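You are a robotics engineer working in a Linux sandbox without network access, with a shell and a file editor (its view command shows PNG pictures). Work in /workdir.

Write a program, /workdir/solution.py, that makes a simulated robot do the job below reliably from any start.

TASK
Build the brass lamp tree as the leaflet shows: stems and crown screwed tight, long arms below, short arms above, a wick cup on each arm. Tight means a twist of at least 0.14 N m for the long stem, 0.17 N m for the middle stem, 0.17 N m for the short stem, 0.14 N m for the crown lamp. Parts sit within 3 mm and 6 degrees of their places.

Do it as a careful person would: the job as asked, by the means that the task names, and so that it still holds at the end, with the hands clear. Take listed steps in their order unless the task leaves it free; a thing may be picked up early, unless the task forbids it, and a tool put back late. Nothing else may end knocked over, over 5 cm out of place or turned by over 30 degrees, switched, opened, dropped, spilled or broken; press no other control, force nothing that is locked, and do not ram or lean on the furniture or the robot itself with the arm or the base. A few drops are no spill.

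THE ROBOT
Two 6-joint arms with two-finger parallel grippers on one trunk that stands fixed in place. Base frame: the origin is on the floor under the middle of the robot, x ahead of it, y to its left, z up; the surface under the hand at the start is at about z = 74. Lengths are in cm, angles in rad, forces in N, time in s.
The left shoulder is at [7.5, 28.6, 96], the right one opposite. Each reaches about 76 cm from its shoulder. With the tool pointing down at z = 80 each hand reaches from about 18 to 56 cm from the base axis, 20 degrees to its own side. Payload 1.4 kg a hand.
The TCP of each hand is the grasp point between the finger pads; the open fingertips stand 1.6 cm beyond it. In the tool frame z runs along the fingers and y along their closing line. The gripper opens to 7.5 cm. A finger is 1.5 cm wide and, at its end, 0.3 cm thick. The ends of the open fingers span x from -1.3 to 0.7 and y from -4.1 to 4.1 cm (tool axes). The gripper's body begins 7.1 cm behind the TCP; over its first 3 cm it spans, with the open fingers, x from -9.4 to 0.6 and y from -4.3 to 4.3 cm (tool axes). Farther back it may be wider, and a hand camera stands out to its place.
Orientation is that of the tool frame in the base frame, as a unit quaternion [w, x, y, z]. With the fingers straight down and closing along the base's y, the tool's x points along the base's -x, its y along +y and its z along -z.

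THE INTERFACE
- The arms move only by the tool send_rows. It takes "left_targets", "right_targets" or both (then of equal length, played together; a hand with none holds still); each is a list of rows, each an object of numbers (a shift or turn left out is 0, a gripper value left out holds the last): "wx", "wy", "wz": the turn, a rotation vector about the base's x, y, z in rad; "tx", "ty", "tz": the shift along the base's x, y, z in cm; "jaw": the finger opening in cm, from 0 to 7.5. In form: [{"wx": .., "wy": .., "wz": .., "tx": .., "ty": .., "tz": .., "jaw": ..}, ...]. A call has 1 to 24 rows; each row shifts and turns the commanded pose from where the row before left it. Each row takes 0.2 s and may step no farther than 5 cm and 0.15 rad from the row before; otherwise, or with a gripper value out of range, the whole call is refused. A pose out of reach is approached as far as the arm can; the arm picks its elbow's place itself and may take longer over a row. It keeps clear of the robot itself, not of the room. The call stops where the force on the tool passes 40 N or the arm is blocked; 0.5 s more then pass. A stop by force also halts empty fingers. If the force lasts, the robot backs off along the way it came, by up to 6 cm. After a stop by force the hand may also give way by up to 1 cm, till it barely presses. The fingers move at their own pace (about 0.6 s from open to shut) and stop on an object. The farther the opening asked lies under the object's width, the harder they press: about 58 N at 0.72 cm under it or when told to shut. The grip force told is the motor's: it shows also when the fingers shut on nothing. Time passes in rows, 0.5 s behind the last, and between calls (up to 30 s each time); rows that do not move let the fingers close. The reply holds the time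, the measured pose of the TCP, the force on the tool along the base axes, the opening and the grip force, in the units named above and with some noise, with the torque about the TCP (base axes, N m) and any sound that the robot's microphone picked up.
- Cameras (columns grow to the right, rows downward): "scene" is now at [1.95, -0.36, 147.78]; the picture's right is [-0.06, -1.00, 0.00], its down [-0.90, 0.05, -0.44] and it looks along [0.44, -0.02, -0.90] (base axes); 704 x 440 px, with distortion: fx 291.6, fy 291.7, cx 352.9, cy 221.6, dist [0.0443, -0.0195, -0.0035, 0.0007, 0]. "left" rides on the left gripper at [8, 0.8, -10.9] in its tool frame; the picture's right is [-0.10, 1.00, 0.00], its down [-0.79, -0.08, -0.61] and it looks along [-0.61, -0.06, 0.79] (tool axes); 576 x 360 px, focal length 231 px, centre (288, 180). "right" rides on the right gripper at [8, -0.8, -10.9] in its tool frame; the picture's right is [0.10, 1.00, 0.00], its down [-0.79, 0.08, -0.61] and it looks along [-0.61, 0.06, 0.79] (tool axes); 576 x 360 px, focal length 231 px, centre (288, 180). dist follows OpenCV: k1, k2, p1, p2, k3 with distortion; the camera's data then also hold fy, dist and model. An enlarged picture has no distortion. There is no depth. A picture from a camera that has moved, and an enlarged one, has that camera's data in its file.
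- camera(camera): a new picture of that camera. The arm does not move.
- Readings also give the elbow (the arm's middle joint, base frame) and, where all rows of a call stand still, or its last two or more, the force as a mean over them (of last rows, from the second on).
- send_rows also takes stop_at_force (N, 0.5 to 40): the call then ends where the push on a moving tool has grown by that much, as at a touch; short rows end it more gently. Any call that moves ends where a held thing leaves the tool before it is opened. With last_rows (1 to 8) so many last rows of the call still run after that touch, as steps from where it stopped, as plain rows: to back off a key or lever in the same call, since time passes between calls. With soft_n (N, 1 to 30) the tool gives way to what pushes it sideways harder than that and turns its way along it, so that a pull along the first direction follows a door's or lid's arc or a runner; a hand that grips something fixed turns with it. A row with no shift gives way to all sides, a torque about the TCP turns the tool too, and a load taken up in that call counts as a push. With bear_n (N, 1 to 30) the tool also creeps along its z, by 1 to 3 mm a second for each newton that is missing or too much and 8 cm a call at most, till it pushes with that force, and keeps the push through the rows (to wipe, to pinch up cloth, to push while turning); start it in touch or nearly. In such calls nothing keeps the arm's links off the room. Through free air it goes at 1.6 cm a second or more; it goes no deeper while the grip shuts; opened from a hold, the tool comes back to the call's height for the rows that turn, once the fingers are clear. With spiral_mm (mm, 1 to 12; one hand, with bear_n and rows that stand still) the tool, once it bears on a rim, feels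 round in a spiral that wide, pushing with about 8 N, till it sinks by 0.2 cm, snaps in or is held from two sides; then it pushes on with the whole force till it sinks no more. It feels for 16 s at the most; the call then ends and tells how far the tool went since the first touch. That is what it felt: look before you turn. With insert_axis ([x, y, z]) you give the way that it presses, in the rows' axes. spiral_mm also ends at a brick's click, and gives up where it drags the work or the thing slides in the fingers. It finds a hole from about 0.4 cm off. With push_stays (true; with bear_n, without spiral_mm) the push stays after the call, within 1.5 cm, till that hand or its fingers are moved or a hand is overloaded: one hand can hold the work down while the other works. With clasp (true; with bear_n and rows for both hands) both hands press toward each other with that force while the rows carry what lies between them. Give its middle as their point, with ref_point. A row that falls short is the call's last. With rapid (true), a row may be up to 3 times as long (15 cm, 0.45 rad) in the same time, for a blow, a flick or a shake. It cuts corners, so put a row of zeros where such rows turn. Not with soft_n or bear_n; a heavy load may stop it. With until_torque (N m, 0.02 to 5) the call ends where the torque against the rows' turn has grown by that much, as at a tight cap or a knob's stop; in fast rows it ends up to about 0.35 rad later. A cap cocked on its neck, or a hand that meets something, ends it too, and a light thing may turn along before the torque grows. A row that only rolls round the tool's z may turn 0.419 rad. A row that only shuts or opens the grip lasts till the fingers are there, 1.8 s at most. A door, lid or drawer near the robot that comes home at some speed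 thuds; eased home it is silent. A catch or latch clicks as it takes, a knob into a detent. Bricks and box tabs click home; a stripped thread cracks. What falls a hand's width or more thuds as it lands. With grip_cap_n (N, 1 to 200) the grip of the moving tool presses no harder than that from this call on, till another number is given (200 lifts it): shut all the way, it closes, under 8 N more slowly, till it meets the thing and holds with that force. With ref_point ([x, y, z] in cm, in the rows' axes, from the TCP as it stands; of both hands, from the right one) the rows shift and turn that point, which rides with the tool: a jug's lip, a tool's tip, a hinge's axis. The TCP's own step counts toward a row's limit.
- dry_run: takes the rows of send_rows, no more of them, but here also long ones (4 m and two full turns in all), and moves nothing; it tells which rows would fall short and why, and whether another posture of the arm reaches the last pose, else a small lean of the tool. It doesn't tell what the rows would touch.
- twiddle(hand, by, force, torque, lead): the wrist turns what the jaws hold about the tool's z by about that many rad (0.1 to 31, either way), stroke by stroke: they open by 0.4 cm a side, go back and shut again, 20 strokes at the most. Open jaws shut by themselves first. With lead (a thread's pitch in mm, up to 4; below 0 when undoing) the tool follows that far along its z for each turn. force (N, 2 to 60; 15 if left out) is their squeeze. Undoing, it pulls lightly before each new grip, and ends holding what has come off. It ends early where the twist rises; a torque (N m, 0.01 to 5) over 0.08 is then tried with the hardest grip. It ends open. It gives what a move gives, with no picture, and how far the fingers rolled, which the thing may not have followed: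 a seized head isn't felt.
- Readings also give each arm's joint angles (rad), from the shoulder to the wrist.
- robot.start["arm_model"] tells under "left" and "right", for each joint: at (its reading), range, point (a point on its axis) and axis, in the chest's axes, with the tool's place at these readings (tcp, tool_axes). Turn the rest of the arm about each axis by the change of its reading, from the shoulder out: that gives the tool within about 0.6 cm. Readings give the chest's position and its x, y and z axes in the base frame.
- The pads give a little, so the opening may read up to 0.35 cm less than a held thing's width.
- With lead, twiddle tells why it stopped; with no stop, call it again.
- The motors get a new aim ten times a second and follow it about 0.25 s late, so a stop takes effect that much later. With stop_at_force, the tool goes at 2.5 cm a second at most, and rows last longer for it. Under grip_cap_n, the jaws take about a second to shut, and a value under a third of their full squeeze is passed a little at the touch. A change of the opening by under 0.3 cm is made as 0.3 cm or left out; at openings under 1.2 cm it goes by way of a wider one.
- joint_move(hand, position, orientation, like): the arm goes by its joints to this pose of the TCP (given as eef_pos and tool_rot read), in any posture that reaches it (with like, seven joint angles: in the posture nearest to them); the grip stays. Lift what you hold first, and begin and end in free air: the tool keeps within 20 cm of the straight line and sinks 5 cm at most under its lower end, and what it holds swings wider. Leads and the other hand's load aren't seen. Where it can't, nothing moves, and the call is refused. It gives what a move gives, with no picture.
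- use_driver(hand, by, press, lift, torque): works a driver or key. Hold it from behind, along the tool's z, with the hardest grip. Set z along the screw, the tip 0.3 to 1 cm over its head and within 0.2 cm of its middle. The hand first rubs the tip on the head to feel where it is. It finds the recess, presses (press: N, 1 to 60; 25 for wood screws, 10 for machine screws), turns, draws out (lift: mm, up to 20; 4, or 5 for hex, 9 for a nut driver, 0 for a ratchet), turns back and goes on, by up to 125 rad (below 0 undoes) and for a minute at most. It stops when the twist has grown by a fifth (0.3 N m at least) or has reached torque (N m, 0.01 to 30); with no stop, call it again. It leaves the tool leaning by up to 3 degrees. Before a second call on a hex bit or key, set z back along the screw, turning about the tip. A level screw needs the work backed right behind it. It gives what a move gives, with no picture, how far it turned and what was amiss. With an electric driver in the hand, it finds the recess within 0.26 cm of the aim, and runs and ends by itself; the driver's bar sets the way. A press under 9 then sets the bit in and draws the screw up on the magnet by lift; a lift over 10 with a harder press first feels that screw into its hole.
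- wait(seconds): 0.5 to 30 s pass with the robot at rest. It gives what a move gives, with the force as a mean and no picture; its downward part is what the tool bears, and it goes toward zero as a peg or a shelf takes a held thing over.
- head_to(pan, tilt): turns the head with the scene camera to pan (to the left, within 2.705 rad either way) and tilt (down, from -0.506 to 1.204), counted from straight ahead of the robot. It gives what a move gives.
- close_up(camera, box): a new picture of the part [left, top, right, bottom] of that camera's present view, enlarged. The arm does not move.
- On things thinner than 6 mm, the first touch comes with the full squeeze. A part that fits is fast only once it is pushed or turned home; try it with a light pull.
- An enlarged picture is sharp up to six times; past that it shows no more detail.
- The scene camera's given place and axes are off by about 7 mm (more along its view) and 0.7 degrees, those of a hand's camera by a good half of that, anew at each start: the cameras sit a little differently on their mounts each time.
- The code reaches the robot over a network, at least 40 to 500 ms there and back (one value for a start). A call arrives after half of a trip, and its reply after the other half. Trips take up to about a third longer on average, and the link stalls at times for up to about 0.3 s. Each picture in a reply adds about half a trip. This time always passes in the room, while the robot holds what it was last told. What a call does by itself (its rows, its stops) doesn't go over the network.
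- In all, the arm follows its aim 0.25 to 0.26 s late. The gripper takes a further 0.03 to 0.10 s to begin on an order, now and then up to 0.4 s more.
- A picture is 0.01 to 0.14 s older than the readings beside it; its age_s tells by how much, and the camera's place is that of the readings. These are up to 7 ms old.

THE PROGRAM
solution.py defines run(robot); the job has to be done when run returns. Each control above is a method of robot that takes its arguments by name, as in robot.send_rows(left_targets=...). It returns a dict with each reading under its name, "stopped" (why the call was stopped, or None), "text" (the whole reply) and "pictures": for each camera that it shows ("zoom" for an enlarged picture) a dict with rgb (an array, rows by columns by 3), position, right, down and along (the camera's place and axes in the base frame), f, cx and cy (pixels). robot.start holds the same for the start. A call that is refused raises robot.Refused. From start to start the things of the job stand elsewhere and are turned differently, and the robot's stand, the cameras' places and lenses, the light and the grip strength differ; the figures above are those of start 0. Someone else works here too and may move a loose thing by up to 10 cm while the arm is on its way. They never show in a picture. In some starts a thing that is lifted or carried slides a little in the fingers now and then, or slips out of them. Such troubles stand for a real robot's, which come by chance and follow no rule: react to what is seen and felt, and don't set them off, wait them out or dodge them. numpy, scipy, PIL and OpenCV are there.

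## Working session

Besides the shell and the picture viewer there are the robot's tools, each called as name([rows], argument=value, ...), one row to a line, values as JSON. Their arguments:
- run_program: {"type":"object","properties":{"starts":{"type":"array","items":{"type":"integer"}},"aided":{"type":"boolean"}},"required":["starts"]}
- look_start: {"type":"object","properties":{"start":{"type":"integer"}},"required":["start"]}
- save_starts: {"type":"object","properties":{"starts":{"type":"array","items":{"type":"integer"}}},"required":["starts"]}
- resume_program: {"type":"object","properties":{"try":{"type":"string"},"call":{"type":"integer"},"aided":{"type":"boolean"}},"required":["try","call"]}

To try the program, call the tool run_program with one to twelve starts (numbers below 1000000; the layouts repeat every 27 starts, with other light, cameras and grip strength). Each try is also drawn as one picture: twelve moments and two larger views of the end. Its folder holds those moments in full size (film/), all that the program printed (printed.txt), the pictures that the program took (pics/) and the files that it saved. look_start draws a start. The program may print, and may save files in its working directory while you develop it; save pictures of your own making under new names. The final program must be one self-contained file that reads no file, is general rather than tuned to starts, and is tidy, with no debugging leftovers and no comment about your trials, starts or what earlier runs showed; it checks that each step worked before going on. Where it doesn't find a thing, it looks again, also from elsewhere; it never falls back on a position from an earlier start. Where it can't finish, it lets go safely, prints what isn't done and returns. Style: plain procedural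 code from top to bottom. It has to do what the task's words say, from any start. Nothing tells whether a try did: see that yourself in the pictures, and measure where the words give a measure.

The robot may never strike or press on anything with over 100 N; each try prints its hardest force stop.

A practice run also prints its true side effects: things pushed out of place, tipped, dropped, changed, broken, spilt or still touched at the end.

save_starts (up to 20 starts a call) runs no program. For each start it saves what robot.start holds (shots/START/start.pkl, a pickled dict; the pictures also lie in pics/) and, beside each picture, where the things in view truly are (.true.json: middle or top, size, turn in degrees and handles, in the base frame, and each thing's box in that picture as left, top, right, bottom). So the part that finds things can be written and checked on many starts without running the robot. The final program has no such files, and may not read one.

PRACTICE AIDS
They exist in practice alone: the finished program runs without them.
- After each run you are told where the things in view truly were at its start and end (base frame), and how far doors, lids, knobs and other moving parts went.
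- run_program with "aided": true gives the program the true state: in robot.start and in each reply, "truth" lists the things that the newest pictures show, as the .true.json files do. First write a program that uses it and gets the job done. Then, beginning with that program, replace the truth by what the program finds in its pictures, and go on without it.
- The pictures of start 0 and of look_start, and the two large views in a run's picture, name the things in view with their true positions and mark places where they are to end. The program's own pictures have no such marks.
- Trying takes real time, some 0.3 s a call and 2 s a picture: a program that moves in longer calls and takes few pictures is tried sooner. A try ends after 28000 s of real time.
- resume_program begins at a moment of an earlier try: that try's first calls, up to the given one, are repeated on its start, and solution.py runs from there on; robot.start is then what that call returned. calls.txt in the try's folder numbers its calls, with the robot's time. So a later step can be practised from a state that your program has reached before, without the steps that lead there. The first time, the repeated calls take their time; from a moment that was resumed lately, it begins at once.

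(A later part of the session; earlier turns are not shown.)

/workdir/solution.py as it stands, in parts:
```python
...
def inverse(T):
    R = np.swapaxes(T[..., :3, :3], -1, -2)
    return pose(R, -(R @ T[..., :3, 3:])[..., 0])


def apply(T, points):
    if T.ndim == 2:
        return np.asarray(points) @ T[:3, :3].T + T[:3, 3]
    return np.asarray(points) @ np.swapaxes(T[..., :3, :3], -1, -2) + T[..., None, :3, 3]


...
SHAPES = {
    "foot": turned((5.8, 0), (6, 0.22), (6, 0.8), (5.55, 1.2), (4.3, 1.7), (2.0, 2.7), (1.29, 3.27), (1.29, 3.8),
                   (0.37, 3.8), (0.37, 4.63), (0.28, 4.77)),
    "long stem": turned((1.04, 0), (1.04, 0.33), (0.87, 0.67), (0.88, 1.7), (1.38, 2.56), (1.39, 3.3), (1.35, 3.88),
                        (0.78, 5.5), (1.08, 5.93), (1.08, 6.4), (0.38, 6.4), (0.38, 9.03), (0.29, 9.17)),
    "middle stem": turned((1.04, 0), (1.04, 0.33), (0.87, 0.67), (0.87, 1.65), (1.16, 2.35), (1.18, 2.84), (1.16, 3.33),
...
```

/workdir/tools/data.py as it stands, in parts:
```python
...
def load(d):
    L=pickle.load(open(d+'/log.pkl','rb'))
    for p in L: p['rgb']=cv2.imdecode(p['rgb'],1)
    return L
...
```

```bash
cd /workdir && cat exp/dbg.py exp/dog.py exp/log.py exp/e9.py tools/dry.py tools/dry_more.py tools/dryall.sh tools/ed.py tools/v.py; ls runs | tail -20; ls shots | head -40; ls start0/pics
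```

```text
import traceback,sys
SHOTS=[];STATE={'n':0,'clock':0}
class Spy:
    def __init__(s,r): s.r=r;s.start=r.start;s.Refused=r.Refused
    def __getattr__(s,n):
        def call(**k):
            out=getattr(s.r,n)(**k);STATE['n']+=1;STATE['clock']=out.get('clock',STATE['clock'])
            if out.get('stopped'): say('STOPPED',n,out['stopped'])
            t=out.get('text','')
            for l in t.split('\n'):
                if 'sound' in l or 'heard' in l: say('SOUND',l)
            return out
        return call
OUT=open("log.txt","w")
def say(*a): print('[%d %.0fs]'%(STATE['n'],STATE['clock']),*a,flush=True,file=OUT)
def overlay(view,frames,others=(),text=''):
    im=view['rgb'][...,::-1].copy()
    for f in frames:
        e=visible_edges(view,f,others)
        if len(e[0]):
            for p in edge_geometry(view,f,e)[1]: cv2.circle(im,tuple(np.round(p*16).astype(int)),14,(0,0,255),-1,cv2.LINE_AA,4)
    cv2.putText(im,text,(3,18),0,.6,(255,255,255),2);return im
def snap(view,frames=(),others=(),text=''):
    name='v%04d_%d.jpg'%(view.get('n',STATE['n']),len(SHOTS)%10);SHOTS.append(name);cv2.imwrite(name,overlay(view,frames,others,'%d %s'%(view.get('n',STATE['n']),text)))
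_make_view=make_view
def make_view(p,c): return dict(_make_view(p,c),n=STATE['n'])
_refit=refit
def refit(view,frames,free,*a,**k):
    T0=free['T'].copy();s=_refit(view,frames,free,*a,**k);d=difference(free['T'],T0)
    what=free.get('kind') or free.get('side') or 'cam '+free.get('name','')
    say('  refit',what,'%.2f'%s,(d[:3]*10).round(1),(d[3:]*1e3).round(0))
    if sys._getframe(1).f_code.co_name!='watch': snap(view,frames,a[2],'%s %.2f'%(what,s))
    return s
_home_in=home_in
def home_in(hand,goal,point=(0,0,0),*a,**k):
    n=STATE['n'];d0=difference(goal@shift(*point),hand['T']@shift(*point));r=_home_in(hand,goal,point,*a,**k);d=difference(goal@shift(*point),hand['T']@shift(*point))
    say('  home',STATE['n']-n,(d0[:3]*10).round(1),'->',(d[:3]*10).round(1),(d[3:]*1e3).round(0));return r
def save(world,name):
    def strip(w,r):
        w['robot']=r
        for h in w['hands'].values(): h['robot']=r
    r=world['robot'];strip(world,None);pickle.dump((world,STATE['n']),open(name+'.pkl','wb'));strip(world,r);say('SAVED',name)
def restore(robot,path):
    world,STATE['n']=pickle.load(open(path,'rb'));world['robot']=robot
    for h in world['hands'].values(): h['robot']=robot
    for f in frames_in(world):
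        if 'kind' in f: f['shape']=SHAPES[f['kind']]
    STATE['world']=world;return world
def brief(hand):
    r,h=hand['reply'],hand['side'];return 'tcp %s jaw %.2f F %s M %s'%(hand['T'][:3,3].round(2),hand['jaw'],r[h+'_contact_force'],r[h+'_wrist_torque'])
def run(robot):
    watchdog(LIMIT)
    try: trial(Spy(robot))
    except Exception as e: traceback.print_exc(file=OUT);print(repr(e)[:100])
    say('cpu %.0f'%time.process_time())
    pickle.dump(MOVES,open('moves.pkl','wb'))
MOVES=[];_follow=follow
def follow(hand,path,pace=1.0,free=True,**k):
    q0=hand['q'];r=_follow(hand,path,pace,free,**k)
    MOVES.append(dict(side=hand['side'],q0=q0,prev=([q0]+list(path))[-2],goal=path[-1],q=hand['q'],lag=joints_for(SHOULDERS[hand['side']],hand['aim'])+hand['offset']-hand['q'],pace=pace,free=free and not r,held=hand['held'] and hand['held']['kind'],n=STATE['n']));return r
def truths(robot,cam,names,box=None):
    r=robot.camera(camera=cam) if box is None else robot.close_up(camera=cam,box=box)
    return [(t['name'][:9],t.get('centre'),t.get('turn',t.get('yaw')),t.get('tilt')) for t in r.get('truth') or [] if any(n in t['name'] for n in names)]
def extra(r): return [l for l in r['text'].split('\n') if not l.startswith(('left_','right_','chest','head','clock'))]
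def true_of(world,point,names):
    c=pixels_in(world['scene'],point);r=world['robot'].close_up(camera='scene',box=[c[0]-56,c[1]-35,c[0]+56,c[1]+35])
    return [(t['name'][:9],t['foot_top_z'],t['yaw'],t['tilt']) for t in r.get('truth') or [] if any(n in t['name'] for n in names)]
def lagof(hand): return ((joints_for(SHOULDERS[hand['side']],hand['aim'])+hand['offset']-hand['q'])*1e3).round(0)
import signal, faulthandler
class TimeUp(BaseException): pass
def watchdog(seconds):
    def ring(*a): raise TimeUp()
    try: faulthandler.dump_traceback_later(seconds+90,exit=True,file=open('hang.txt','w'))
    except Exception as e: print('no faulthandler',e)
    try: signal.signal(signal.SIGALRM,ring);signal.alarm(seconds)
    except Exception as e: print('no alarm',e)
import pickle,time
np.set_printoptions(precision=3,suppress=True,linewidth=200)
LOG=[]
def shot(robot,tag,cam,box=None):
    r=robot.camera(camera=cam) if box is None else robot.close_up(camera=cam,box=[float(b) for b in box])
    p=dict(r['pictures'][cam if box is None else 'zoom'])
    p.update(tag=tag,cam=cam,box=box,read={k:v for k,v in r.items() if k not in('pictures','text')})
    LOG.append(p);return p
def dump():
    for p in LOG: p['rgb']=cv2.imencode('.png',p['rgb'])[1]
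    pickle.dump(LOG,open('log.pkl','wb'))
LIMIT=2400;UPTO=21
def trial(robot):
    world=STATE['world']=make_world(robot);world['parts']=lamp_tree()
    say(len(world['loose']),missing_kinds(world));choose_site(world)
    for k,part in enumerate(world['parts'][:UPTO]):
        save(world,'w%d'%k);add_part(world)
    save(world,'wend')
    for h in SIDE: travel(world,world['hands'][h],PARKED[h])
# kinematic dry run of solution.py with perfect vision: python tools/dry.py layout...
import pickle,sys,os,time
os.makedirs('/tmp/dry',exist_ok=True);os.chdir('/tmp/dry');exec(compile(open('/workdir/solution.py').read(),'/workdir/solution.py','exec'))
LAY=pickle.load(open('/workdir/cache/layouts','rb'))
class R:
    class Refused(Exception): pass
    def __init__(s):
        s.start=pickle.load(open('/workdir/shots/0/start.pkl','rb'));s.T={h:forward(SHOULDERS[h],read_joints(s.start,h)) for h in SIDE};s.t=0
        s.q={h:read_joints(s.start,h) for h in SIDE};s.jaw={h:7.5 for h in SIDE};s.width=0
    def rep(s):
        r=dict(s.start,stopped=None,clock=s.t,text='')
        for h in SIDE:
            q=s.q[h];T=forward(SHOULDERS[h],q);k=SIDE[h];r[h+'_joint angles']=[-k*q[0],q[1],0,q[2],q[3],k*q[4]+np.pi/2,-k*q[5]];r[h+'_eef_pos']=T[:3,3];r[h+'_tool_rot']=np.roll(Rotation.from_matrix(T[:3,:3]).as_quat(),1);r[h+'_gripper_width']=s.jaw[h]
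        r['pictures']=dict(r['pictures'],zoom=r['pictures']['scene']);return r
    def send_rows(s,**k):
        s.t+=.8
        for h in SIDE:
            for w in k.get(h+'_targets',[]):
                d=np.array([w.get(a,0) for a in('tx','ty','tz','wx','wy','wz')]);m=3 if k.get('rapid') else 1;assert norm(d[:3])<5*m and norm(d[3:])<.15*m,d;s.T[h]=nudged(s.T[h],d);s.t+=.2
                a=joints_for(SHOULDERS[h],s.T[h]);s.q[h]=np.clip(s.q[h],a-FRICTION,a+FRICTION)
                if 'jaw' in w: s.jaw[h]=w['jaw'] or s.width;s.t+=.5
        return s.rep()
    def __getattr__(s,n): return lambda **k:s.rep()
def first_survey(w):
    for k in('boards','loose'): w[k]=[make_thing(a,b.copy()) for a,b in lay[k]]
    w['scene']['T']=lay['scene']
def note_table(w,v): w['table']=lay['table'];w['fixtures']=[leaflet_frame(lay['edge'])]
def sighting(w,h): return dict(read=h['q']-h['offset'],T=h['T'],covariance=np.eye(6)*1e-6)
find_mount=adjust_all=look_at=look_at_held=watch=lambda *a,**k:True
_pick=pick
def pick(w,p): r.width=p["width"];return _pick(w,p)
_say=say;OUT=sys.stdout
def say(*a):
    if not str(a[0]).startswith('  '): _say(*a)
def save(*a): pass
if os.path.exists('/workdir/tools/dry_more.py'): exec(open('/workdir/tools/dry_more.py').read())
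for n in sys.argv[1:]:
    lay=LAY[int(n)];r=R();STATE['n']=0;print('=== layout',n);run(r)
def true_of(*a): return ''
_sr=R.send_rows
def send_rows(s,**k):
    out=_sr(s,**k)
    for h in SIDE: out[h+'_wrist_torque']=[0,0,.1+.3*(STATE.get('strokes',0)>11)]
    if k.get('rapid'): STATE['strokes']=STATE.get('strokes',0)+1
    return out
R.send_rows=send_rows
_sd=screw_down
def screw_down(w,p): STATE['strokes']=0;r.width=5.6 if p['kind']=='crown' else 2.16;return _sd(w,p)
for k in WEIGHTS: WEIGHTS[k]=0
_lg=let_go
def watch(w,h,t,play,part):
    if t is part: part['T']=part['seat']
    return True
cd /workdir
(timeout 550 python tools/dry.py $(seq 0 2 25) > /tmp/d0.txt 2>&1 & timeout 550 python tools/dry.py $(seq 1 2 25) > /tmp/d1.txt 2>&1; wait)
cat /tmp/d0.txt /tmp/d1.txt | awk '/=== layout/{n=$3;p=0;e="";t=""} /SITE/{s=$0;sub(/.*SITE /,"",s);sub(/cost.*/,"",s)} /PICK/{p++; if($NF>1.6)t=t" "$5 substr($6,1,1) "=" $NF} /Error/{e=$0} /cpu/{print n,s,"picks",p,$2,$4,t,e}' | sort -n
import glob
def sub(a,b,count=1):
    hits=[p for p in sorted(glob.glob('/workdir/src/*.py')) if a in open(p).read()]
    assert len(hits)==1 and (count!=1 or open(hits[0]).read().count(a)==1),(hits,a)
    s=open(hits[0]).read();open(hits[0],'w').write(s.replace(a,b))
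def fn(name,text):
    "replace the top-level function of that name by text"
    import re
    hits=[p for p in sorted(glob.glob('/workdir/src/*.py')) if '\ndef %s('%name in open(p).read()];assert len(hits)==1,(name,hits)
    s=open(hits[0]).read();i=s.index('\ndef %s('%name)+1;m=re.search(r'\n\n\n(?=\S|$)',s[i:]);j=i+m.end()
    open(hits[0],'w').write(s[:i]+(text.strip('\n')+'\n\n\n' if text else '')+s[j:])
# python tools/v.py RUN cols scale n1 n2 ... | a-b
import sys,glob,cv2
sys.path.insert(0,'/workdir/tools');from plot import grid
d=sorted(glob.glob('/workdir/runs/'+sys.argv[1]))[-1] if glob.glob('/workdir/runs/'+sys.argv[1]) else sorted(glob.glob('/workdir/runs/'+sys.argv[1]+'*'))[-1];fs=[]
for a in sys.argv[4:]:
    if a[0].isdigit():
        r=[int(x) for x in a.split('-')]
        for n in range(r[0],r[-1]+1): fs+=sorted(glob.glob(d+'/v%04d_*.jpg'%n))
    else: fs+=sorted(glob.glob(d+'/'+a))
k=float(sys.argv[3]);ims=[cv2.imread(f) for f in fs];ims=[cv2.resize(i,(int(576*k),int(576*k*i.shape[0]/i.shape[1])),interpolation=cv2.INTER_AREA) for i in ims]
grid(ims,min(int(sys.argv[2]),len(ims)),'/workdir/pics/m.png');print(len(ims))
011_start19
011_start20
011_start21
011_start22
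011_start23
011_start24
011_start25
012_start0
012_start1
012_start2
013_start13
014_start13
015_start13
016_start13
017_start13
018_start13
019_start10
019_start14
019_start21
019_start8
0
1
10
11
12
13
14
15
16
17
18
19
2
20
21
22
23
24
25
26
3
4
5
6
7
8
9
000_left.json
000_left.png
000_right.json
000_right.png
000_scene.json
000_scene.png
```

```bash
cd /workdir && ls runs/019_start14 | grep -v '^v0' ; ls runs/019_start14/film | head -20; cat tools/plot.py tools/layouts.py; sed -n 1,200p runs/019_start14/log.txt | cut -c1-220
```

```text
calls.txt
film
film.png
hang.txt
log.txt
moves.pkl
pics
printed.txt
solution.py
w0.pkl
w1.pkl
w2.pkl
w3.pkl
00_0s.png
01_31s.png
02_53s.png
03_81s.png
04_104s.png
05_138s.png
06_165s.png
07_204s.png
08_259s.png
09_330s.png
10_391s.png
11_464s.png
import numpy as np,cv2
COL=[(0,0,220),(0,150,0),(220,0,0),(0,150,200),(160,0,160),(120,120,0),(0,0,0)]
def plot(series,title='',size=(450,300),lines=True):
    W,H=size;im=np.full((H,W,3),255,np.uint8)
    X=np.concatenate([s[0] for s in series]);Y=np.concatenate([s[1] for s in series])
    x0,x1,y0,y1=X.min(),X.max()+1e-9,Y.min(),Y.max()+1e-9
    f=lambda x,y:(int(40+(x-x0)/(x1-x0)*(W-50)),int(H-20-(y-y0)/(y1-y0)*(H-40)))
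    def ticks(a,b):
        s=10**np.floor(np.log10((b-a)/2));s*=[m for m in (0.5,1,2,5,10) if (b-a)/(s*m)<=10][0]
        return np.arange(np.ceil(a/s),np.floor(b/s)+1)*s
    for x in ticks(x0,x1): cv2.line(im,f(x,y0),f(x,y1),(220,220,220));cv2.putText(im,'%g'%round(x,6),(f(x,y0)[0]-8,H-6),0,0.35,(0,0,0))
    for y in ticks(y0,y1): cv2.line(im,f(x0,y),f(x1,y),(220,220,220));cv2.putText(im,'%g'%round(y,6),(2,f(x0,y)[1]+4),0,0.35,(0,0,0))
    for k,(x,y) in enumerate(series):
        p=[f(a,b) for a,b in zip(x,y)]
        for q in p: cv2.circle(im,q,2,COL[k%7],-1)
        if lines: cv2.polylines(im,[np.array(p)],False,COL[k%7])
    cv2.putText(im,title,(45,13),0,0.45,(0,0,0))
    return im
def grid(ims,n,path=None):
    H=max(i.shape[0] for i in ims);W=max(i.shape[1] for i in ims)
    ims=[cv2.copyMakeBorder(i,0,H-i.shape[0],0,W-i.shape[1],0) for i in ims]
    ims=ims+[np.zeros_like(ims[0])]*(-len(ims)%n)
    g=np.vstack([np.hstack(ims[i:i+n]) for i in range(0,len(ims),n)])
    if path: cv2.imwrite(path,g)
    return g
exec(open('/workdir/tools/det.py').read())
out={}
for d in sorted(glob.glob('/workdir/runs/00[67]_*')+glob.glob('/workdir/runs/011_*')):
    L,view,boards,parts,leaflet,dt=detect(d);w={};note_table(w,view)
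    out[int(d.split('start')[1])]=dict(boards=[(b['kind'],b['T']) for b in boards],loose=[(b['kind'],b['T']) for b in parts],table=w['table'],edge=leaflet,scene=view['camera']['T'])
pickle.dump(out,open('/workdir/cache/layouts','wb'))
[42 73s] 21 []
[42 73s] SITE right [ 32.5 -48.4] D 32.3 crowd 1.5 cost 9.5 [ 55.  16. 101.]
[42 73s] SAVED w0
[42 73s] PICK the foot right [49.2  1.3 76.4] up 1.00 w 2.58 lean 33 cost 0.05
[45 82s]   refit foot 0.70 [-0.3 -3.2 -1.3] [-5. 13. -1.]
[46 84s]   home 1 [14.3 -0.6 -7.9] -> [ 1.2 -0.7  1.6] [-0. -1. -3.]
[47 84s]   refit foot 0.69 [1.5 3.1 1.6] [ 7. -6. -1.]
[49 87s]   home 1 [ 1.4  0.9 -0.4] -> [ 0.5 -0.3 -0.9] [-2.  5. -4.]
[50 89s]   jaw 2.64
[52 94s]   home 1 [-1.4  2.1 12.5] -> [-0.4  2.7  5.5] [ 13. -10.   1.]
[53 94s]   refit foot 0.69 [0.  0.1 0.7] [-2. -2.  1.]
[53 94s] SET DOWN [ 32.5 -48.4  74. ] up 1.00
[55 98s]   refit foot 0.68 [ 0.  -0.  -0.1] [-0.  1.  0.]
[56 101s]   home 0 [ 3.6  2.7 -0.2] -> [ 3.6  2.7 -0.2] [  1. -19.   4.]
[60 106s]   refit foot 0.77 [ 2.5 -2.9  1.4] [  2. -27.   1.]
[60 106s] SAVED w1
[60 106s] PICK the long stem left [65.6 31.6 75.3] up -0.11 w 2.78 lean 40 cost 1.46
[62 112s]   refit long stem 0.89 [-3.4 -0.3 -1.5] [-14.  17. -10.]
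[64 115s]   home 2 [11.  13.8 -4.2] -> [-0.   0.2 -1. ] [ 5. -4. -2.]
[65 115s]   refit long stem 0.84 [ 5.3 -2.1  1.2] [  9. -10.   1.]
[68 120s]   home 2 [4.  3.1 1.6] -> [-0.7 -0.3 -0.8] [-0. 10.  0.]
[69 122s]   jaw 2.69
[70 124s]   home 0 [-1.3  0.   5.1] -> [-1.3  0.   5.1] [ 1. -2. -0.]
[71 124s]   refit long stem 0.90 [ 1.  -0.3  1.2] [-14.  -2. -13.]
[71 124s] SET DOWN [33.   0.2 75.7] up -0.10
[73 129s]   refit long stem 0.92 [-0.1  0.   0.3] [2. 3. 2.]
[75 133s]   home 1 [ 4.6 -4.7  4.9] -> [-3.   1.9 -1.1] [ 3. 10.  1.]
[79 138s]   refit long stem 0.82 [-0.4 -1.7  1.3] [ 8. -0. 22.]
[79 138s] PICK the long stem right [33.  -4.6 75.4] up -0.11 w 2.78 lean 42 cost 0.12
[82 147s]   refit long stem 0.78 [-4.7 -5.1 -1.2] [-9. -0.  4.]
[83 149s]   home 1 [ 4.9  6.8 -3.3] -> [ 2.1 -0.   4.2] [-1. -3. -4.]
[84 149s]   refit long stem 0.78 [-0.7  2.   0.3] [ 1.  0. -0.]
[88 155s]   home 3 [-1.7 -0.3 -2.8] -> [-0.9 -0.8 -0.5] [-7.  6. -3.]
[89 157s]   jaw 2.69
[90 159s]   home 0 [-2.3  0.6 -1.8] -> [-2.3  0.6 -1.8] [-3.  6.  1.]
[91 159s]   refit long stem 0.80 [ 0.7 -0.1  0. ] [1. 5. 2.]
[93 168s] INSERT long stem lean 54
[95 173s]   refit right 0.75 [ 3.2 -0.2  1.8] [-2.  3.  0.]
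[95 173s]   refit long stem 0.84 [0. 0. 0.] [-0.  1. -0.]
[96 173s]   refit cam scene 0.71 [-0.2 -2.8 -0.9] [  4. -11.  -1.]
[97 173s]   refit cam left 0.58 [ 7.  -1.8  2.2] [-0. -3.  5.]
[97 173s]   watch 3 0.74 [ 1.1 -0.3 -1.7]
[104 183s]   home 7 [ 6.1 -3.  -5.3] -> [ 0.   0.  -0.5] [10. -9. 12.]
[105 183s]   refit right 0.80 [-1.   0.2  0.7] [ 3.  1. -0.]
[105 183s]   refit long stem 0.82 [ 0.2  0.  -0.3] [-0. -2. -0.]
[106 183s]   refit cam scene 0.76 [2.9 1.9 5.3] [2. 0. 2.]
[107 183s]   refit cam left 0.61 [ 5.1 -1.9  2.1] [ 0. -3.  4.]
[107 183s]   watch 3 0.73 [ 0.1 -0.7 -2.9]
[109 187s]   home 2 [1.1 0.3 1.4] -> [ 0.2  0.1 -0.1] [-2. -7. 11.]
[110 187s]   refit right 0.83 [ 0.2 -0.   1.5] [ 1. -0.  0.]
[110 187s]   refit long stem 0.80 [ 1.1  0.  -1.2] [-1.  7. -1.]
[111 187s]   refit cam scene 0.75 [2.2 1.7 5.5] [2. 0. 1.]
[112 187s]   refit cam left 0.63 [ 4.9 -0.7  2.5] [ 0. -3.  3.]
[112 187s]   watch 3 0.74 [ 0.1 -0.6 -2.9]
[112 187s]   over [0.3 2.5 3.8] [  1.  -7. -11.] tcp [ 31.93 -47.74  82.97] jaw 2.69 F [-0.6, -0.1, 1.3] M [-0.05, 0.04, 0.04]
[113 192s]   down [ 1.6 -1.8 -1.7] [-11.  15. -13.] tcp [ 31.59 -47.82  82.4 ] jaw 2.69 F [-0.9, 1.0, 4.2] M [0.2, -0.04, 0.03]
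[121 202s]   home 7 [ 1.2  1.3 -1.7] -> [1.3 0.  0.5] [  0. -12.  12.]
[122 202s]   refit right 0.79 [-0.1  0.5  1.2] [ 1. -0. -0.]
[122 202s]   refit long stem 0.81 [ 1.1 -0.  -1.3] [-0.  5. -0.]
[123 202s]   refit cam scene 0.76 [1.4 2.  6. ] [3. 1. 1.]
[124 202s]   refit cam left 0.61 [ 3.8 -1.3  2.4] [ 0. -3.  3.]
[124 202s]   watch 3 0.73 [ 0.  -0.7 -2.9]
[129 209s]   home 5 [ 1.3 -0.2  0.6] -> [-0.4 -0.1  0.2] [ 2. -2. 12.]
[130 209s]   refit right 0.79 [0.  0.2 1. ] [ 2. -0. -0.]
[130 209s]   refit long stem 0.81 [ 1.  -0.1 -1.4] [0. 4. 0.]
[131 209s]   refit cam scene 0.75 [1.3 1.8 5.4] [2. 1. 1.]
[132 209s]   refit cam left 0.61 [ 3.4 -0.9  2.4] [ 0. -2.  2.]
[132 209s]   watch 3 0.73 [ 0.1 -0.6 -2.8]
[132 209s]   over [-0.4  3.   3.2] [  1. -12. -12.] tcp [ 31.8  -47.66  82.9 ] jaw 2.69 F [1.0, -0.1, -2.0] M [-0.09, 0.0, 0.03]
[133 214s]   down [-0.  -0.6 -5.2] [ -2.  10. -11.] tcp [ 31.53 -47.68  82.05] jaw 2.69 F [0.8, -2.2, 0.2] M [0.06, 0.0, -0.01]
[134 215s]   pushed [ 1.  -0.7 -6. ] [-9.  8.  2.] tcp [ 31.49 -47.76  81.96] jaw 2.69 F [1.6, 3.0, 7.0] M [0.16, 0.08, -0.03]
[137 220s]   refit right 0.83 [-1.8 -0.4  1.7] [-2.  0. -0.]
[137 220s]   refit long stem 0.80 [0.7 1.8 3.2] [ 3. -3. -0.]
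[138 220s]   refit cam scene 0.82 [2.  1.  2.8] [2. 2. 1.]
[139 220s]   refit cam left 0.60 [ 2.9 -0.6  3. ] [ 1. -3.  2.]
[139 220s]   watch 3 0.73 [ 0.1 -1.  -2.2]
[139 220s] PLACED long stem True [0.2 0.1 4.8] [-4. -4.  2.]
[141 224s]   refit right 0.80 [ 5.7  0.9 -0.6] [  8. -12.  -0.]
[141 224s]   refit long stem 0.80 [ 0.1 -0.8  2.9] [-1.  5. -0.]
[142 224s]   refit cam scene 0.61 [-0.3 -1.4 -1.8] [ 3. -4. -1.]
[143 224s]   refit cam left 0.63 [4.9 8.2 5.7] [-5. -7.  1.]
[143 224s]   watch 3 0.77 [ 0.   0.9 -3.1]
[143 224s]   home 0 [-0.7  1.6 -5.3] -> [-0.7  1.6 -5.3] [-2. -9.  8.]
[146 236s]   stroke 0 4.2 tcp [ 31.71 -48.88  84.46] jaw 2.14 F [5.2, -3.7, -1.4] M [0.28, 0.46, 0.03] [  2. -30.  16.  -7. -11.  56.] 
[149 248s]   stroke 1 4.2 tcp [ 31.96 -48.84  84.8 ] jaw 2.11 F [3.1, -1.7, -0.7] M [-0.4, -0.17, 0.1] [  1. -18.  19.  -7. -20.  68.] 
[152 260s]   stroke 2 4.2 tcp [ 32.1  -48.78  84.79] jaw 2.11 F [4.3, -1.9, 0.3] M [-0.15, 0.09, 0.09] [ -1. -17.  19.  -5. -24.  62.] 
[155 273s]   stroke 3 4.2 tcp [ 32.04 -48.77  84.68] jaw 2.11 F [5.0, -2.8, 1.8] M [-0.08, 0.22, 0.09] [ -3. -15.  17.  -6. -19.  60.] 
[159 285s]   stroke 4 4.2 tcp [ 32.1  -48.74  84.69] jaw 2.11 F [3.9, -3.4, 0.4] M [-0.24, -0.09, 0.09] [ -5. -16.  23. -12. -19.  63.] [('lamp foot', [74.0, 78.8], 73.0, 0), ('four-slot', [74.0, 75.8], -106.0, 0), ('thr
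[163 298s]   stroke 5 4.2 tcp [ 32.13 -48.71  84.61] jaw 2.11 F [3.1, -3.6, 1.3] M [-0.1, 0.08, 0.28] [ -6. -19.  27. -17. -17.  72.] [('lamp foot', [74.0, 78.8], 73.0, 0), ('four-slot', [74.0, 75.8], -106.0, 0), ('three
[167 311s]   stroke 6 4.2 tcp [ 31.84 -48.88  84.24] jaw 2.11 F [4.1, -3.1, 0.9] M [0.01, 0.12, 0.44] [ -7. -23.  22. -11.   3.  73.] [('lamp foot', [74.0, 78.8], 16.0, 0), ('four-slot', [74.0, 75.8], -106.0, 0), ('three
[170 315s]   refit right 0.89 [-2.7  1.4  0.8] [-9.  2. -0.]
[170 315s]   refit long stem 0.75 [0.2 0.1 1.2] [0. 4. 0.]
[171 315s]   refit cam scene 0.73 [1.5 1.6 2.4] [ 5. -0.  1.]
[172 315s]   refit cam left 0.71 [4.1 8.3 4.3] [ -4. -11.   1.]
[172 315s]   watch 3 0.76 [-0.2 -0.2 -1.9]
[172 315s] SCREWED long stem True [ 0.2 -0.  -0.7] [-10.   3.  -0.] [0.03 0.1  0.09 0.09 0.09 0.28 0.44]
[172 315s] SAVED w2
[172 315s] PICK the four-slot hub right [36.7 19.8 74.9] up 1.00 w 5.40 lean 50 cost 0.17
[177 332s]   refit four-slot hub 0.91 [-1.7 -4.6 -3.6] [ -9.  24. -11.]
[179 335s]   home 2 [ 7.1  9.2 -5.8] -> [ 0.3  0.1 -0.4] [ 1.  5. -9.]
[180 335s]   refit four-slot hub 0.92 [2.5 3.7 2.9] [  6. -15.   9.]
[183 340s]   home 2 [-2.5  3.4 -1.2] -> [-0.7 -0.3 -1. ] [-9.  4. -1.]
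[184 342s]   jaw 5.23
[186 346s]   home 1 [ 0.3  3.9 12.1] -> [0.2 2.7 8.6] [12. -8.  1.]
[187 346s]   refit four-slot hub 0.85 [1.5 0.  0.6] [ 8. -7. -3.]
[191 364s] INSERT four-slot hub lean 49
[193 366s]   refit right 0.84 [ 7.5 -5.5  5.6] [-7. -0.  0.]
[193 366s]   refit four-slot hub 0.77 [ 0.4 -0.  -0.5] [2. 0. 2.]
[194 366s]   refit cam scene 0.73 [ 2.5  2.  -1. ] [1. 1. 2.]
[195 366s]   refit cam left 0.69 [ 3.5 -2.2  1.3] [ 0. -5.  3.]
[195 366s]   watch 3 0.78 [-0.8 -1.5  1. ]
[202 377s]   home 7 [  0.5  -2.2 -20.7] -> [-2.6 -0.4 -2.8] [4. 3. 1.]
[203 377s]   refit right 0.87 [-6.6  6.6 -6.6] [-1.  6.  0.]
[203 377s]   refit four-slot hub 0.89 [-1.  -0.1  1.1] [  25. -102.    8.]
[204 377s]   refit cam scene 0.79 [ 0.6  2.7 -0.8] [1. 1. 1.]
[205 377s]   refit cam left 0.75 [2.  2.  2.6] [ -1. -11.   1.]
[205 377s]   watch 3 0.81 [ 0.  -0.2  0.1]
[212 387s]   home 7 [ 3.1 -6.   3.7] -> [ 0.7 -0.7  1. ] [-1.  0. -0.]
[213 387s]   refit right 0.87 [-0.5 -1.4 -1.2] [-1.  2. -0.]
[213 387s]   refit four-slot hub 0.91 [-0.1  0.1  0.1] [ 0. -4.  7.]
[214 387s]   refit cam scene 0.77 [ 3.   0.8 -0.2] [0. 3. 2.]
[215 387s]   refit cam left 0.73 [ 2.8 -1.   2.2] [-1. -8.  2.]
[215 387s]   watch 3 0.81 [-0.4 -0.8  0.4]
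[222 397s]   home 7 [1.8 0.4 1.8] -> [-0.3 -0.9  1. ] [-5.  4. -5.]
[222 397s]   over [-0.1  1.2  2.5] [ -2. -14.   5.] tcp [ 30.95 -48.9   89.42] jaw 5.18 F [-2.0, 1.5, -2.4] M [-0.04, -0.04, -0.08]
[223 399s]   down [-0.4 -0.4 -6.2] [9. 9. 1.] tcp [ 30.82 -48.93  88.57] jaw 5.18 F [-1.0, -0.2, -0.8] M [0.06, 0.09, 0.0]
[224 401s]   pushed [  0.1   0.4 -28.9] [-4. -5. -0.] tcp [ 30.86 -48.92  86.29] jaw 5.18 F [-3.5, 0.5, 8.8] M [0.19, 0.19, 0.08]
[227 405s]   refit right 0.78 [-1.4  2.3 -1.9] [-1.  1.  0.]
[227 405s]   refit four-slot hub 0.91 [0.4 0.8 0.6] [10. -3.  1.]
[228 405s]   refit cam scene 0.77 [2.5 1.  0.5] [1. 3. 2.]
[229 405s]   refit cam left 0.74 [ 2.5 -1.1  1.7] [-1. -9.  1.]
[229 405s]   watch 3 0.80 [-0.4 -0.9  0.2]
[229 405s] PLACED four-slot hub True [ 0.1  0.4 -0.2] [ 4. -3.  4.]
[229 405s] SAVED w3
[229 405s] PICK the middle stem left [39.9  6.4 75.2] up -0.04 w 2.35 lean 1 cost 1.34
[232 415s]   refit middle stem 0.84 [ 1.1 -1.3  0.3] [ -0.   5. -27.]
[234 418s]   home 2 [  2.7  -2.2 -12.2] -> [ 0.5 -1.5 -0.3] [-8. -4. -8.]
[235 418s]   refit middle stem 0.84 [-1.1  1.3  0.8] [ 0.  2. 24.]
[238 422s]   home 2 [ 3.2 -0.8  0.1] -> [0.1 1.  0.1] [5. 3. 1.]
[239 424s]   jaw 2.28
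[240 426s]   home 0 [ 0.5 -0.2  2.1] -> [ 0.5 -0.2  2.1] [-1. -2.  1.]
[241 426s]   refit middle stem 0.86 [-0.5 -0.1 -0.3] [-0.  8. -2.]
[241 426s] SET DOWN [30.5 -0.2 75.3] up -0.03
[243 429s]   refit middle stem 0.85 [ 0.1 -0.  -0.1] [-0.  2. -1.]
[244 431s]   home 0 [ 2.6 -1.7 -1.3] -> [ 2.6 -1.7 -1.3] [-2. -4.  5.]
[248 436s]   refit middle stem 0.82 [-0.6 -3.   0.6] [-2. -2. 13.]
[248 436s] PICK the middle stem right [32.6 -3.5 75.2] up -0.04 w 2.16 lean 31 cost 0.18
[251 448s]   refit middle stem 0.75 [-2.1 -1.5  1.2] [ -0.  -0. -12.]
[252 449s]   home 1 [ -7.4   5.4 -11.4] -> [1.2 2.6 1.1] [  5.  -8. -10.]
[253 449s]   refit middle stem 0.72 [-2.4 -1.2  1.6] [4. 3. 9.]
[261 460s]   home 7 [-1.1  0.7 -1.8] -> [0.6 0.2 0.7] [-1. -2. -1.]
[262 461s]   jaw 2.11
[263 463s]   home 0 [-2.5  0.5  2.8] -> [-2.5  0.5  2.8] [-2.  3.  2.]
[264 463s]   refit middle stem 0.35 [ 5.4 -1.6 -1.3] [29. 73. 47.]
[264 463s] cpu 24
```

View /workdir/start0/pics/000_scene.png

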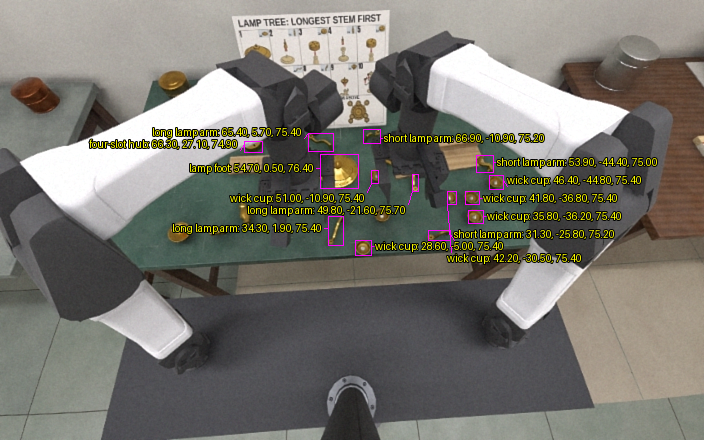

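View /workdir/runs/019_start14/film.png

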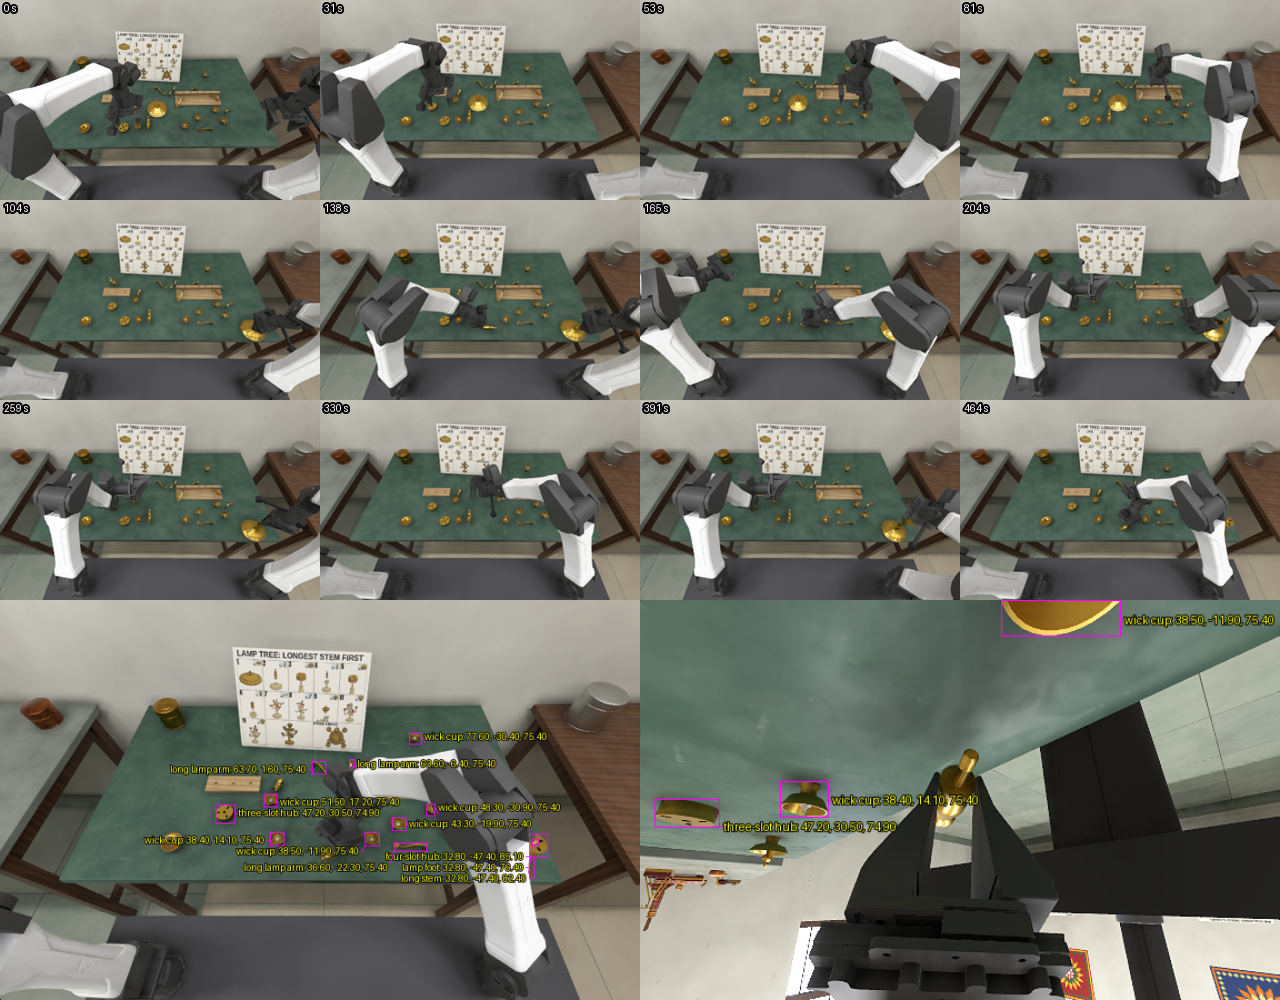

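```bash
cd /workdir && python - <<'E'
import pickle,numpy as np
np.set_printoptions(precision=1,suppress=True,linewidth=200)
exec(open('solution.py').read().split('import signal')[0])
LAY=pickle.load(open('cache/layouts','rb'))
for n in sorted(LAY):
    L=LAY[n];B=dict(L['boards']);out=[]
    for k,T in L['loose']:
        if 'arm' in k:
            m=apply(T,SHAPES[k]['middle']);r=apply(inverse(B['rack']),m) if 'rack' in B else m*0
            out.append('%s%.1f(%.0f,%.0f)%s'%(k[0],T[2,2],m[0],m[1],'R[%.1f,%.1f,%.1f]'%tuple(r) if abs(r[0])<8 and abs(r[1])<17 else ''))
    print(n,' '.join(out))
E
```

```text
0 l-0.0(57,-15)R[0.6,14.1,1.1] s0.0(55,-44)R[-4.5,-13.8,1.0] l1.0(35,2) l1.0(66,6) s1.0(32,-25) l1.0(50,-21)R[-6.0,9.3,1.7] s1.0(68,-10)
1 l1.0(51,-52) l1.0(69,-47) l1.0(41,-33) s1.0(69,-38) s1.0(34,-25) s1.0(68,-25)
2 l1.0(49,-43) l1.0(68,-30) l1.0(42,-9) s1.0(63,-48) l1.0(70,-8) s1.0(48,-35) s1.0(42,-24)
3 l1.0(58,-11) l1.0(41,-38) l1.0(28,5) s1.0(24,-33) l1.0(60,-34) s0.0(41,-8)R[-3.9,8.6,1.1] s0.0(44,-18)R[-1.0,-1.2,1.3]
4 l1.0(55,-41)R[-0.4,-10.5,2.2] l1.0(67,-27) s1.0(43,-52) l1.0(67,-43) s1.0(52,-54) s1.0(56,-51) l1.0(54,-22)R[-2.0,9.1,2.1]
5 l-0.0(56,-44) s1.0(35,-47) l1.0(45,-14)R[-6.5,12.2,1.5] l1.0(41,-23) l1.0(49,-23)R[-2.5,3.3,2.2] s1.0(44,-40)R[-7.6,-13.5,1.2] s1.0(62,-13)
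6 s1.0(24,-39) l1.0(59,-52) l1.0(61,-42) l1.0(46,-17)R[-5.0,14.5,1.5] l1.0(30,-10) s-0.0(52,-38)R[1.0,-6.2,1.3] s1.0(60,-17)
7 l1.0(47,-7) s-0.0(56,-47)R[-6.2,-15.3,0.6] s1.0(35,-40) l1.0(58,-36)R[-3.9,-4.3,2.0] s1.0(70,-32)R[7.9,-0.4,1.2] l1.0(71,-11) l1.0(72,-46)
8 l1.0(32,-17) l1.0(65,-46) l1.0(65,-2) l1.0(68,-25) s0.3(54,-20)R[-3.6,11.8,1.2] s1.0(47,-26) s1.0(49,-37)R[-7.6,-6.0,1.2]
9 l-0.0(49,-30)R[-7.9,-6.9,0.6] s1.0(54,-43) l1.0(40,-27) s1.0(68,-31) l1.0(68,12) l1.0(51,-9)R[-5.2,13.8,2.1] s1.0(69,-16)
10 l-0.1(47,-25)R[-6.5,8.7,1.0] l1.0(48,-43)R[-6.0,-9.4,1.8] l1.0(38,-49) l1.0(65,-24) s0.9(63,-34) s1.0(63,-44) s1.0(62,-20)
11 l1.0(61,-11) l1.0(44,-17)R[-4.5,3.7,1.9] l1.0(63,14) s0.0(59,-29) s1.0(52,-29)R[1.5,-9.1,2.0] s1.0(53,-39) l1.0(51,-4)R[3.5,15.5,1.5]
12 l0.1(57,-25)R[-6.0,-7.3,0.8] s1.0(42,-32) l1.0(68,-35) l1.0(73,0) s1.0(57,-36) s0.9(54,-7) l1.0(74,-30)
13 l1.0(33,-12) l1.0(61,-46) l1.0(68,7) s1.0(52,-46) s1.0(39,-27) s-0.0(55,-27)R[-2.2,-0.5,1.3] l1.0(65,-22)R[7.6,4.7,1.4]
14 l1.0(35,-25) l1.0(62,-1) s1.0(55,-35)R[-0.4,-10.9,1.9] l1.0(62,-9)R[6.0,15.7,1.5] s1.0(47,-41) l1.0(53,-13)R[-2.9,11.6,2.2] s1.0(63,-23)R[7.4,1.2,1.2]
15 l1.0(40,-58) l0.0(51,-21)R[3.8,16.0,0.5] l1.0(57,-25) l1.0(54,-13) s0.0(44,-31)R[-2.8,5.7,1.3] s1.0(25,-50) s1.0(59,-41)
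16 l1.0(50,-8)R[-1.7,11.3,2.2] l1.0(48,-38) s0.2(51,-31)R[-0.7,-12.5,1.1] l1.0(67,-29) s1.0(53,-21)R[0.8,-2.2,1.9] l1.0(66,-42) s1.0(68,-19)
17 l1.0(37,4) l1.0(42,-40) l1.0(53,-6)R[-6.5,15.0,1.5] l1.0(68,-4) s1.0(51,-41) s1.0(60,-43) s1.0(42,-7)
18 l1.0(59,-40) l1.0(46,-38) l1.0(56,-22)R[-5.3,0.2,1.5] l1.0(59,-8)R[-2.2,13.6,2.0] s1.0(42,-30) s1.0(71,-4) s1.0(70,-34)
19 l1.0(45,-34)R[-7.9,-3.2,1.4] l1.0(56,-4) l1.0(26,-39) s1.0(57,-53) l1.0(49,-14) s1.0(60,-25)R[6.9,5.7,1.2] s1.0(61,-37)R[7.6,-6.1,1.2]
20 l1.0(36,-16) l1.0(56,-36)R[8.0,-8.8,1.5] l1.0(40,-42) s0.0(47,-34)R[-0.7,-7.6,1.3] l1.0(44,-10)R[-4.5,16.7,1.5] s1.0(52,-46) s1.0(58,-17)
21 l1.0(34,-8) l1.0(68,-46) s1.0(49,-37) l1.0(59,-14) s1.0(66,-28) s1.0(59,-7) l1.0(68,-8)
22 l1.0(53,-48)R[-5.8,-12.2,1.7] l1.0(33,-13) l1.0(55,-39)R[-4.0,-3.1,2.2] s1.0(50,-36) s1.0(36,-31) s1.0(60,-55) l1.0(64,0)
23 l1.0(31,-38) s-0.0(49,-36) l1.0(38,-1) s1.0(56,-55) l1.0(49,-44) l-1.0(39,-49) s1.0(68,-34)
24 l1.0(42,-41) s0.0(53,-24)R[0.1,-3.2,1.3] s0.0(53,-13)R[-0.6,7.3,1.4] l1.0(31,-41) s1.0(54,-46) l1.0(32,-6) l1.0(52,-8)R[-1.4,12.7,4.7]
25 l1.0(46,-35)R[-4.9,-13.3,2.0] l1.0(62,-30) l1.0(55,10) l1.0(61,5) s-0.0(52,-24)R[0.9,-2.7,1.3] s1.0(46,-26)R[-5.1,-4.4,1.8] s1.0(36,-39)
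```

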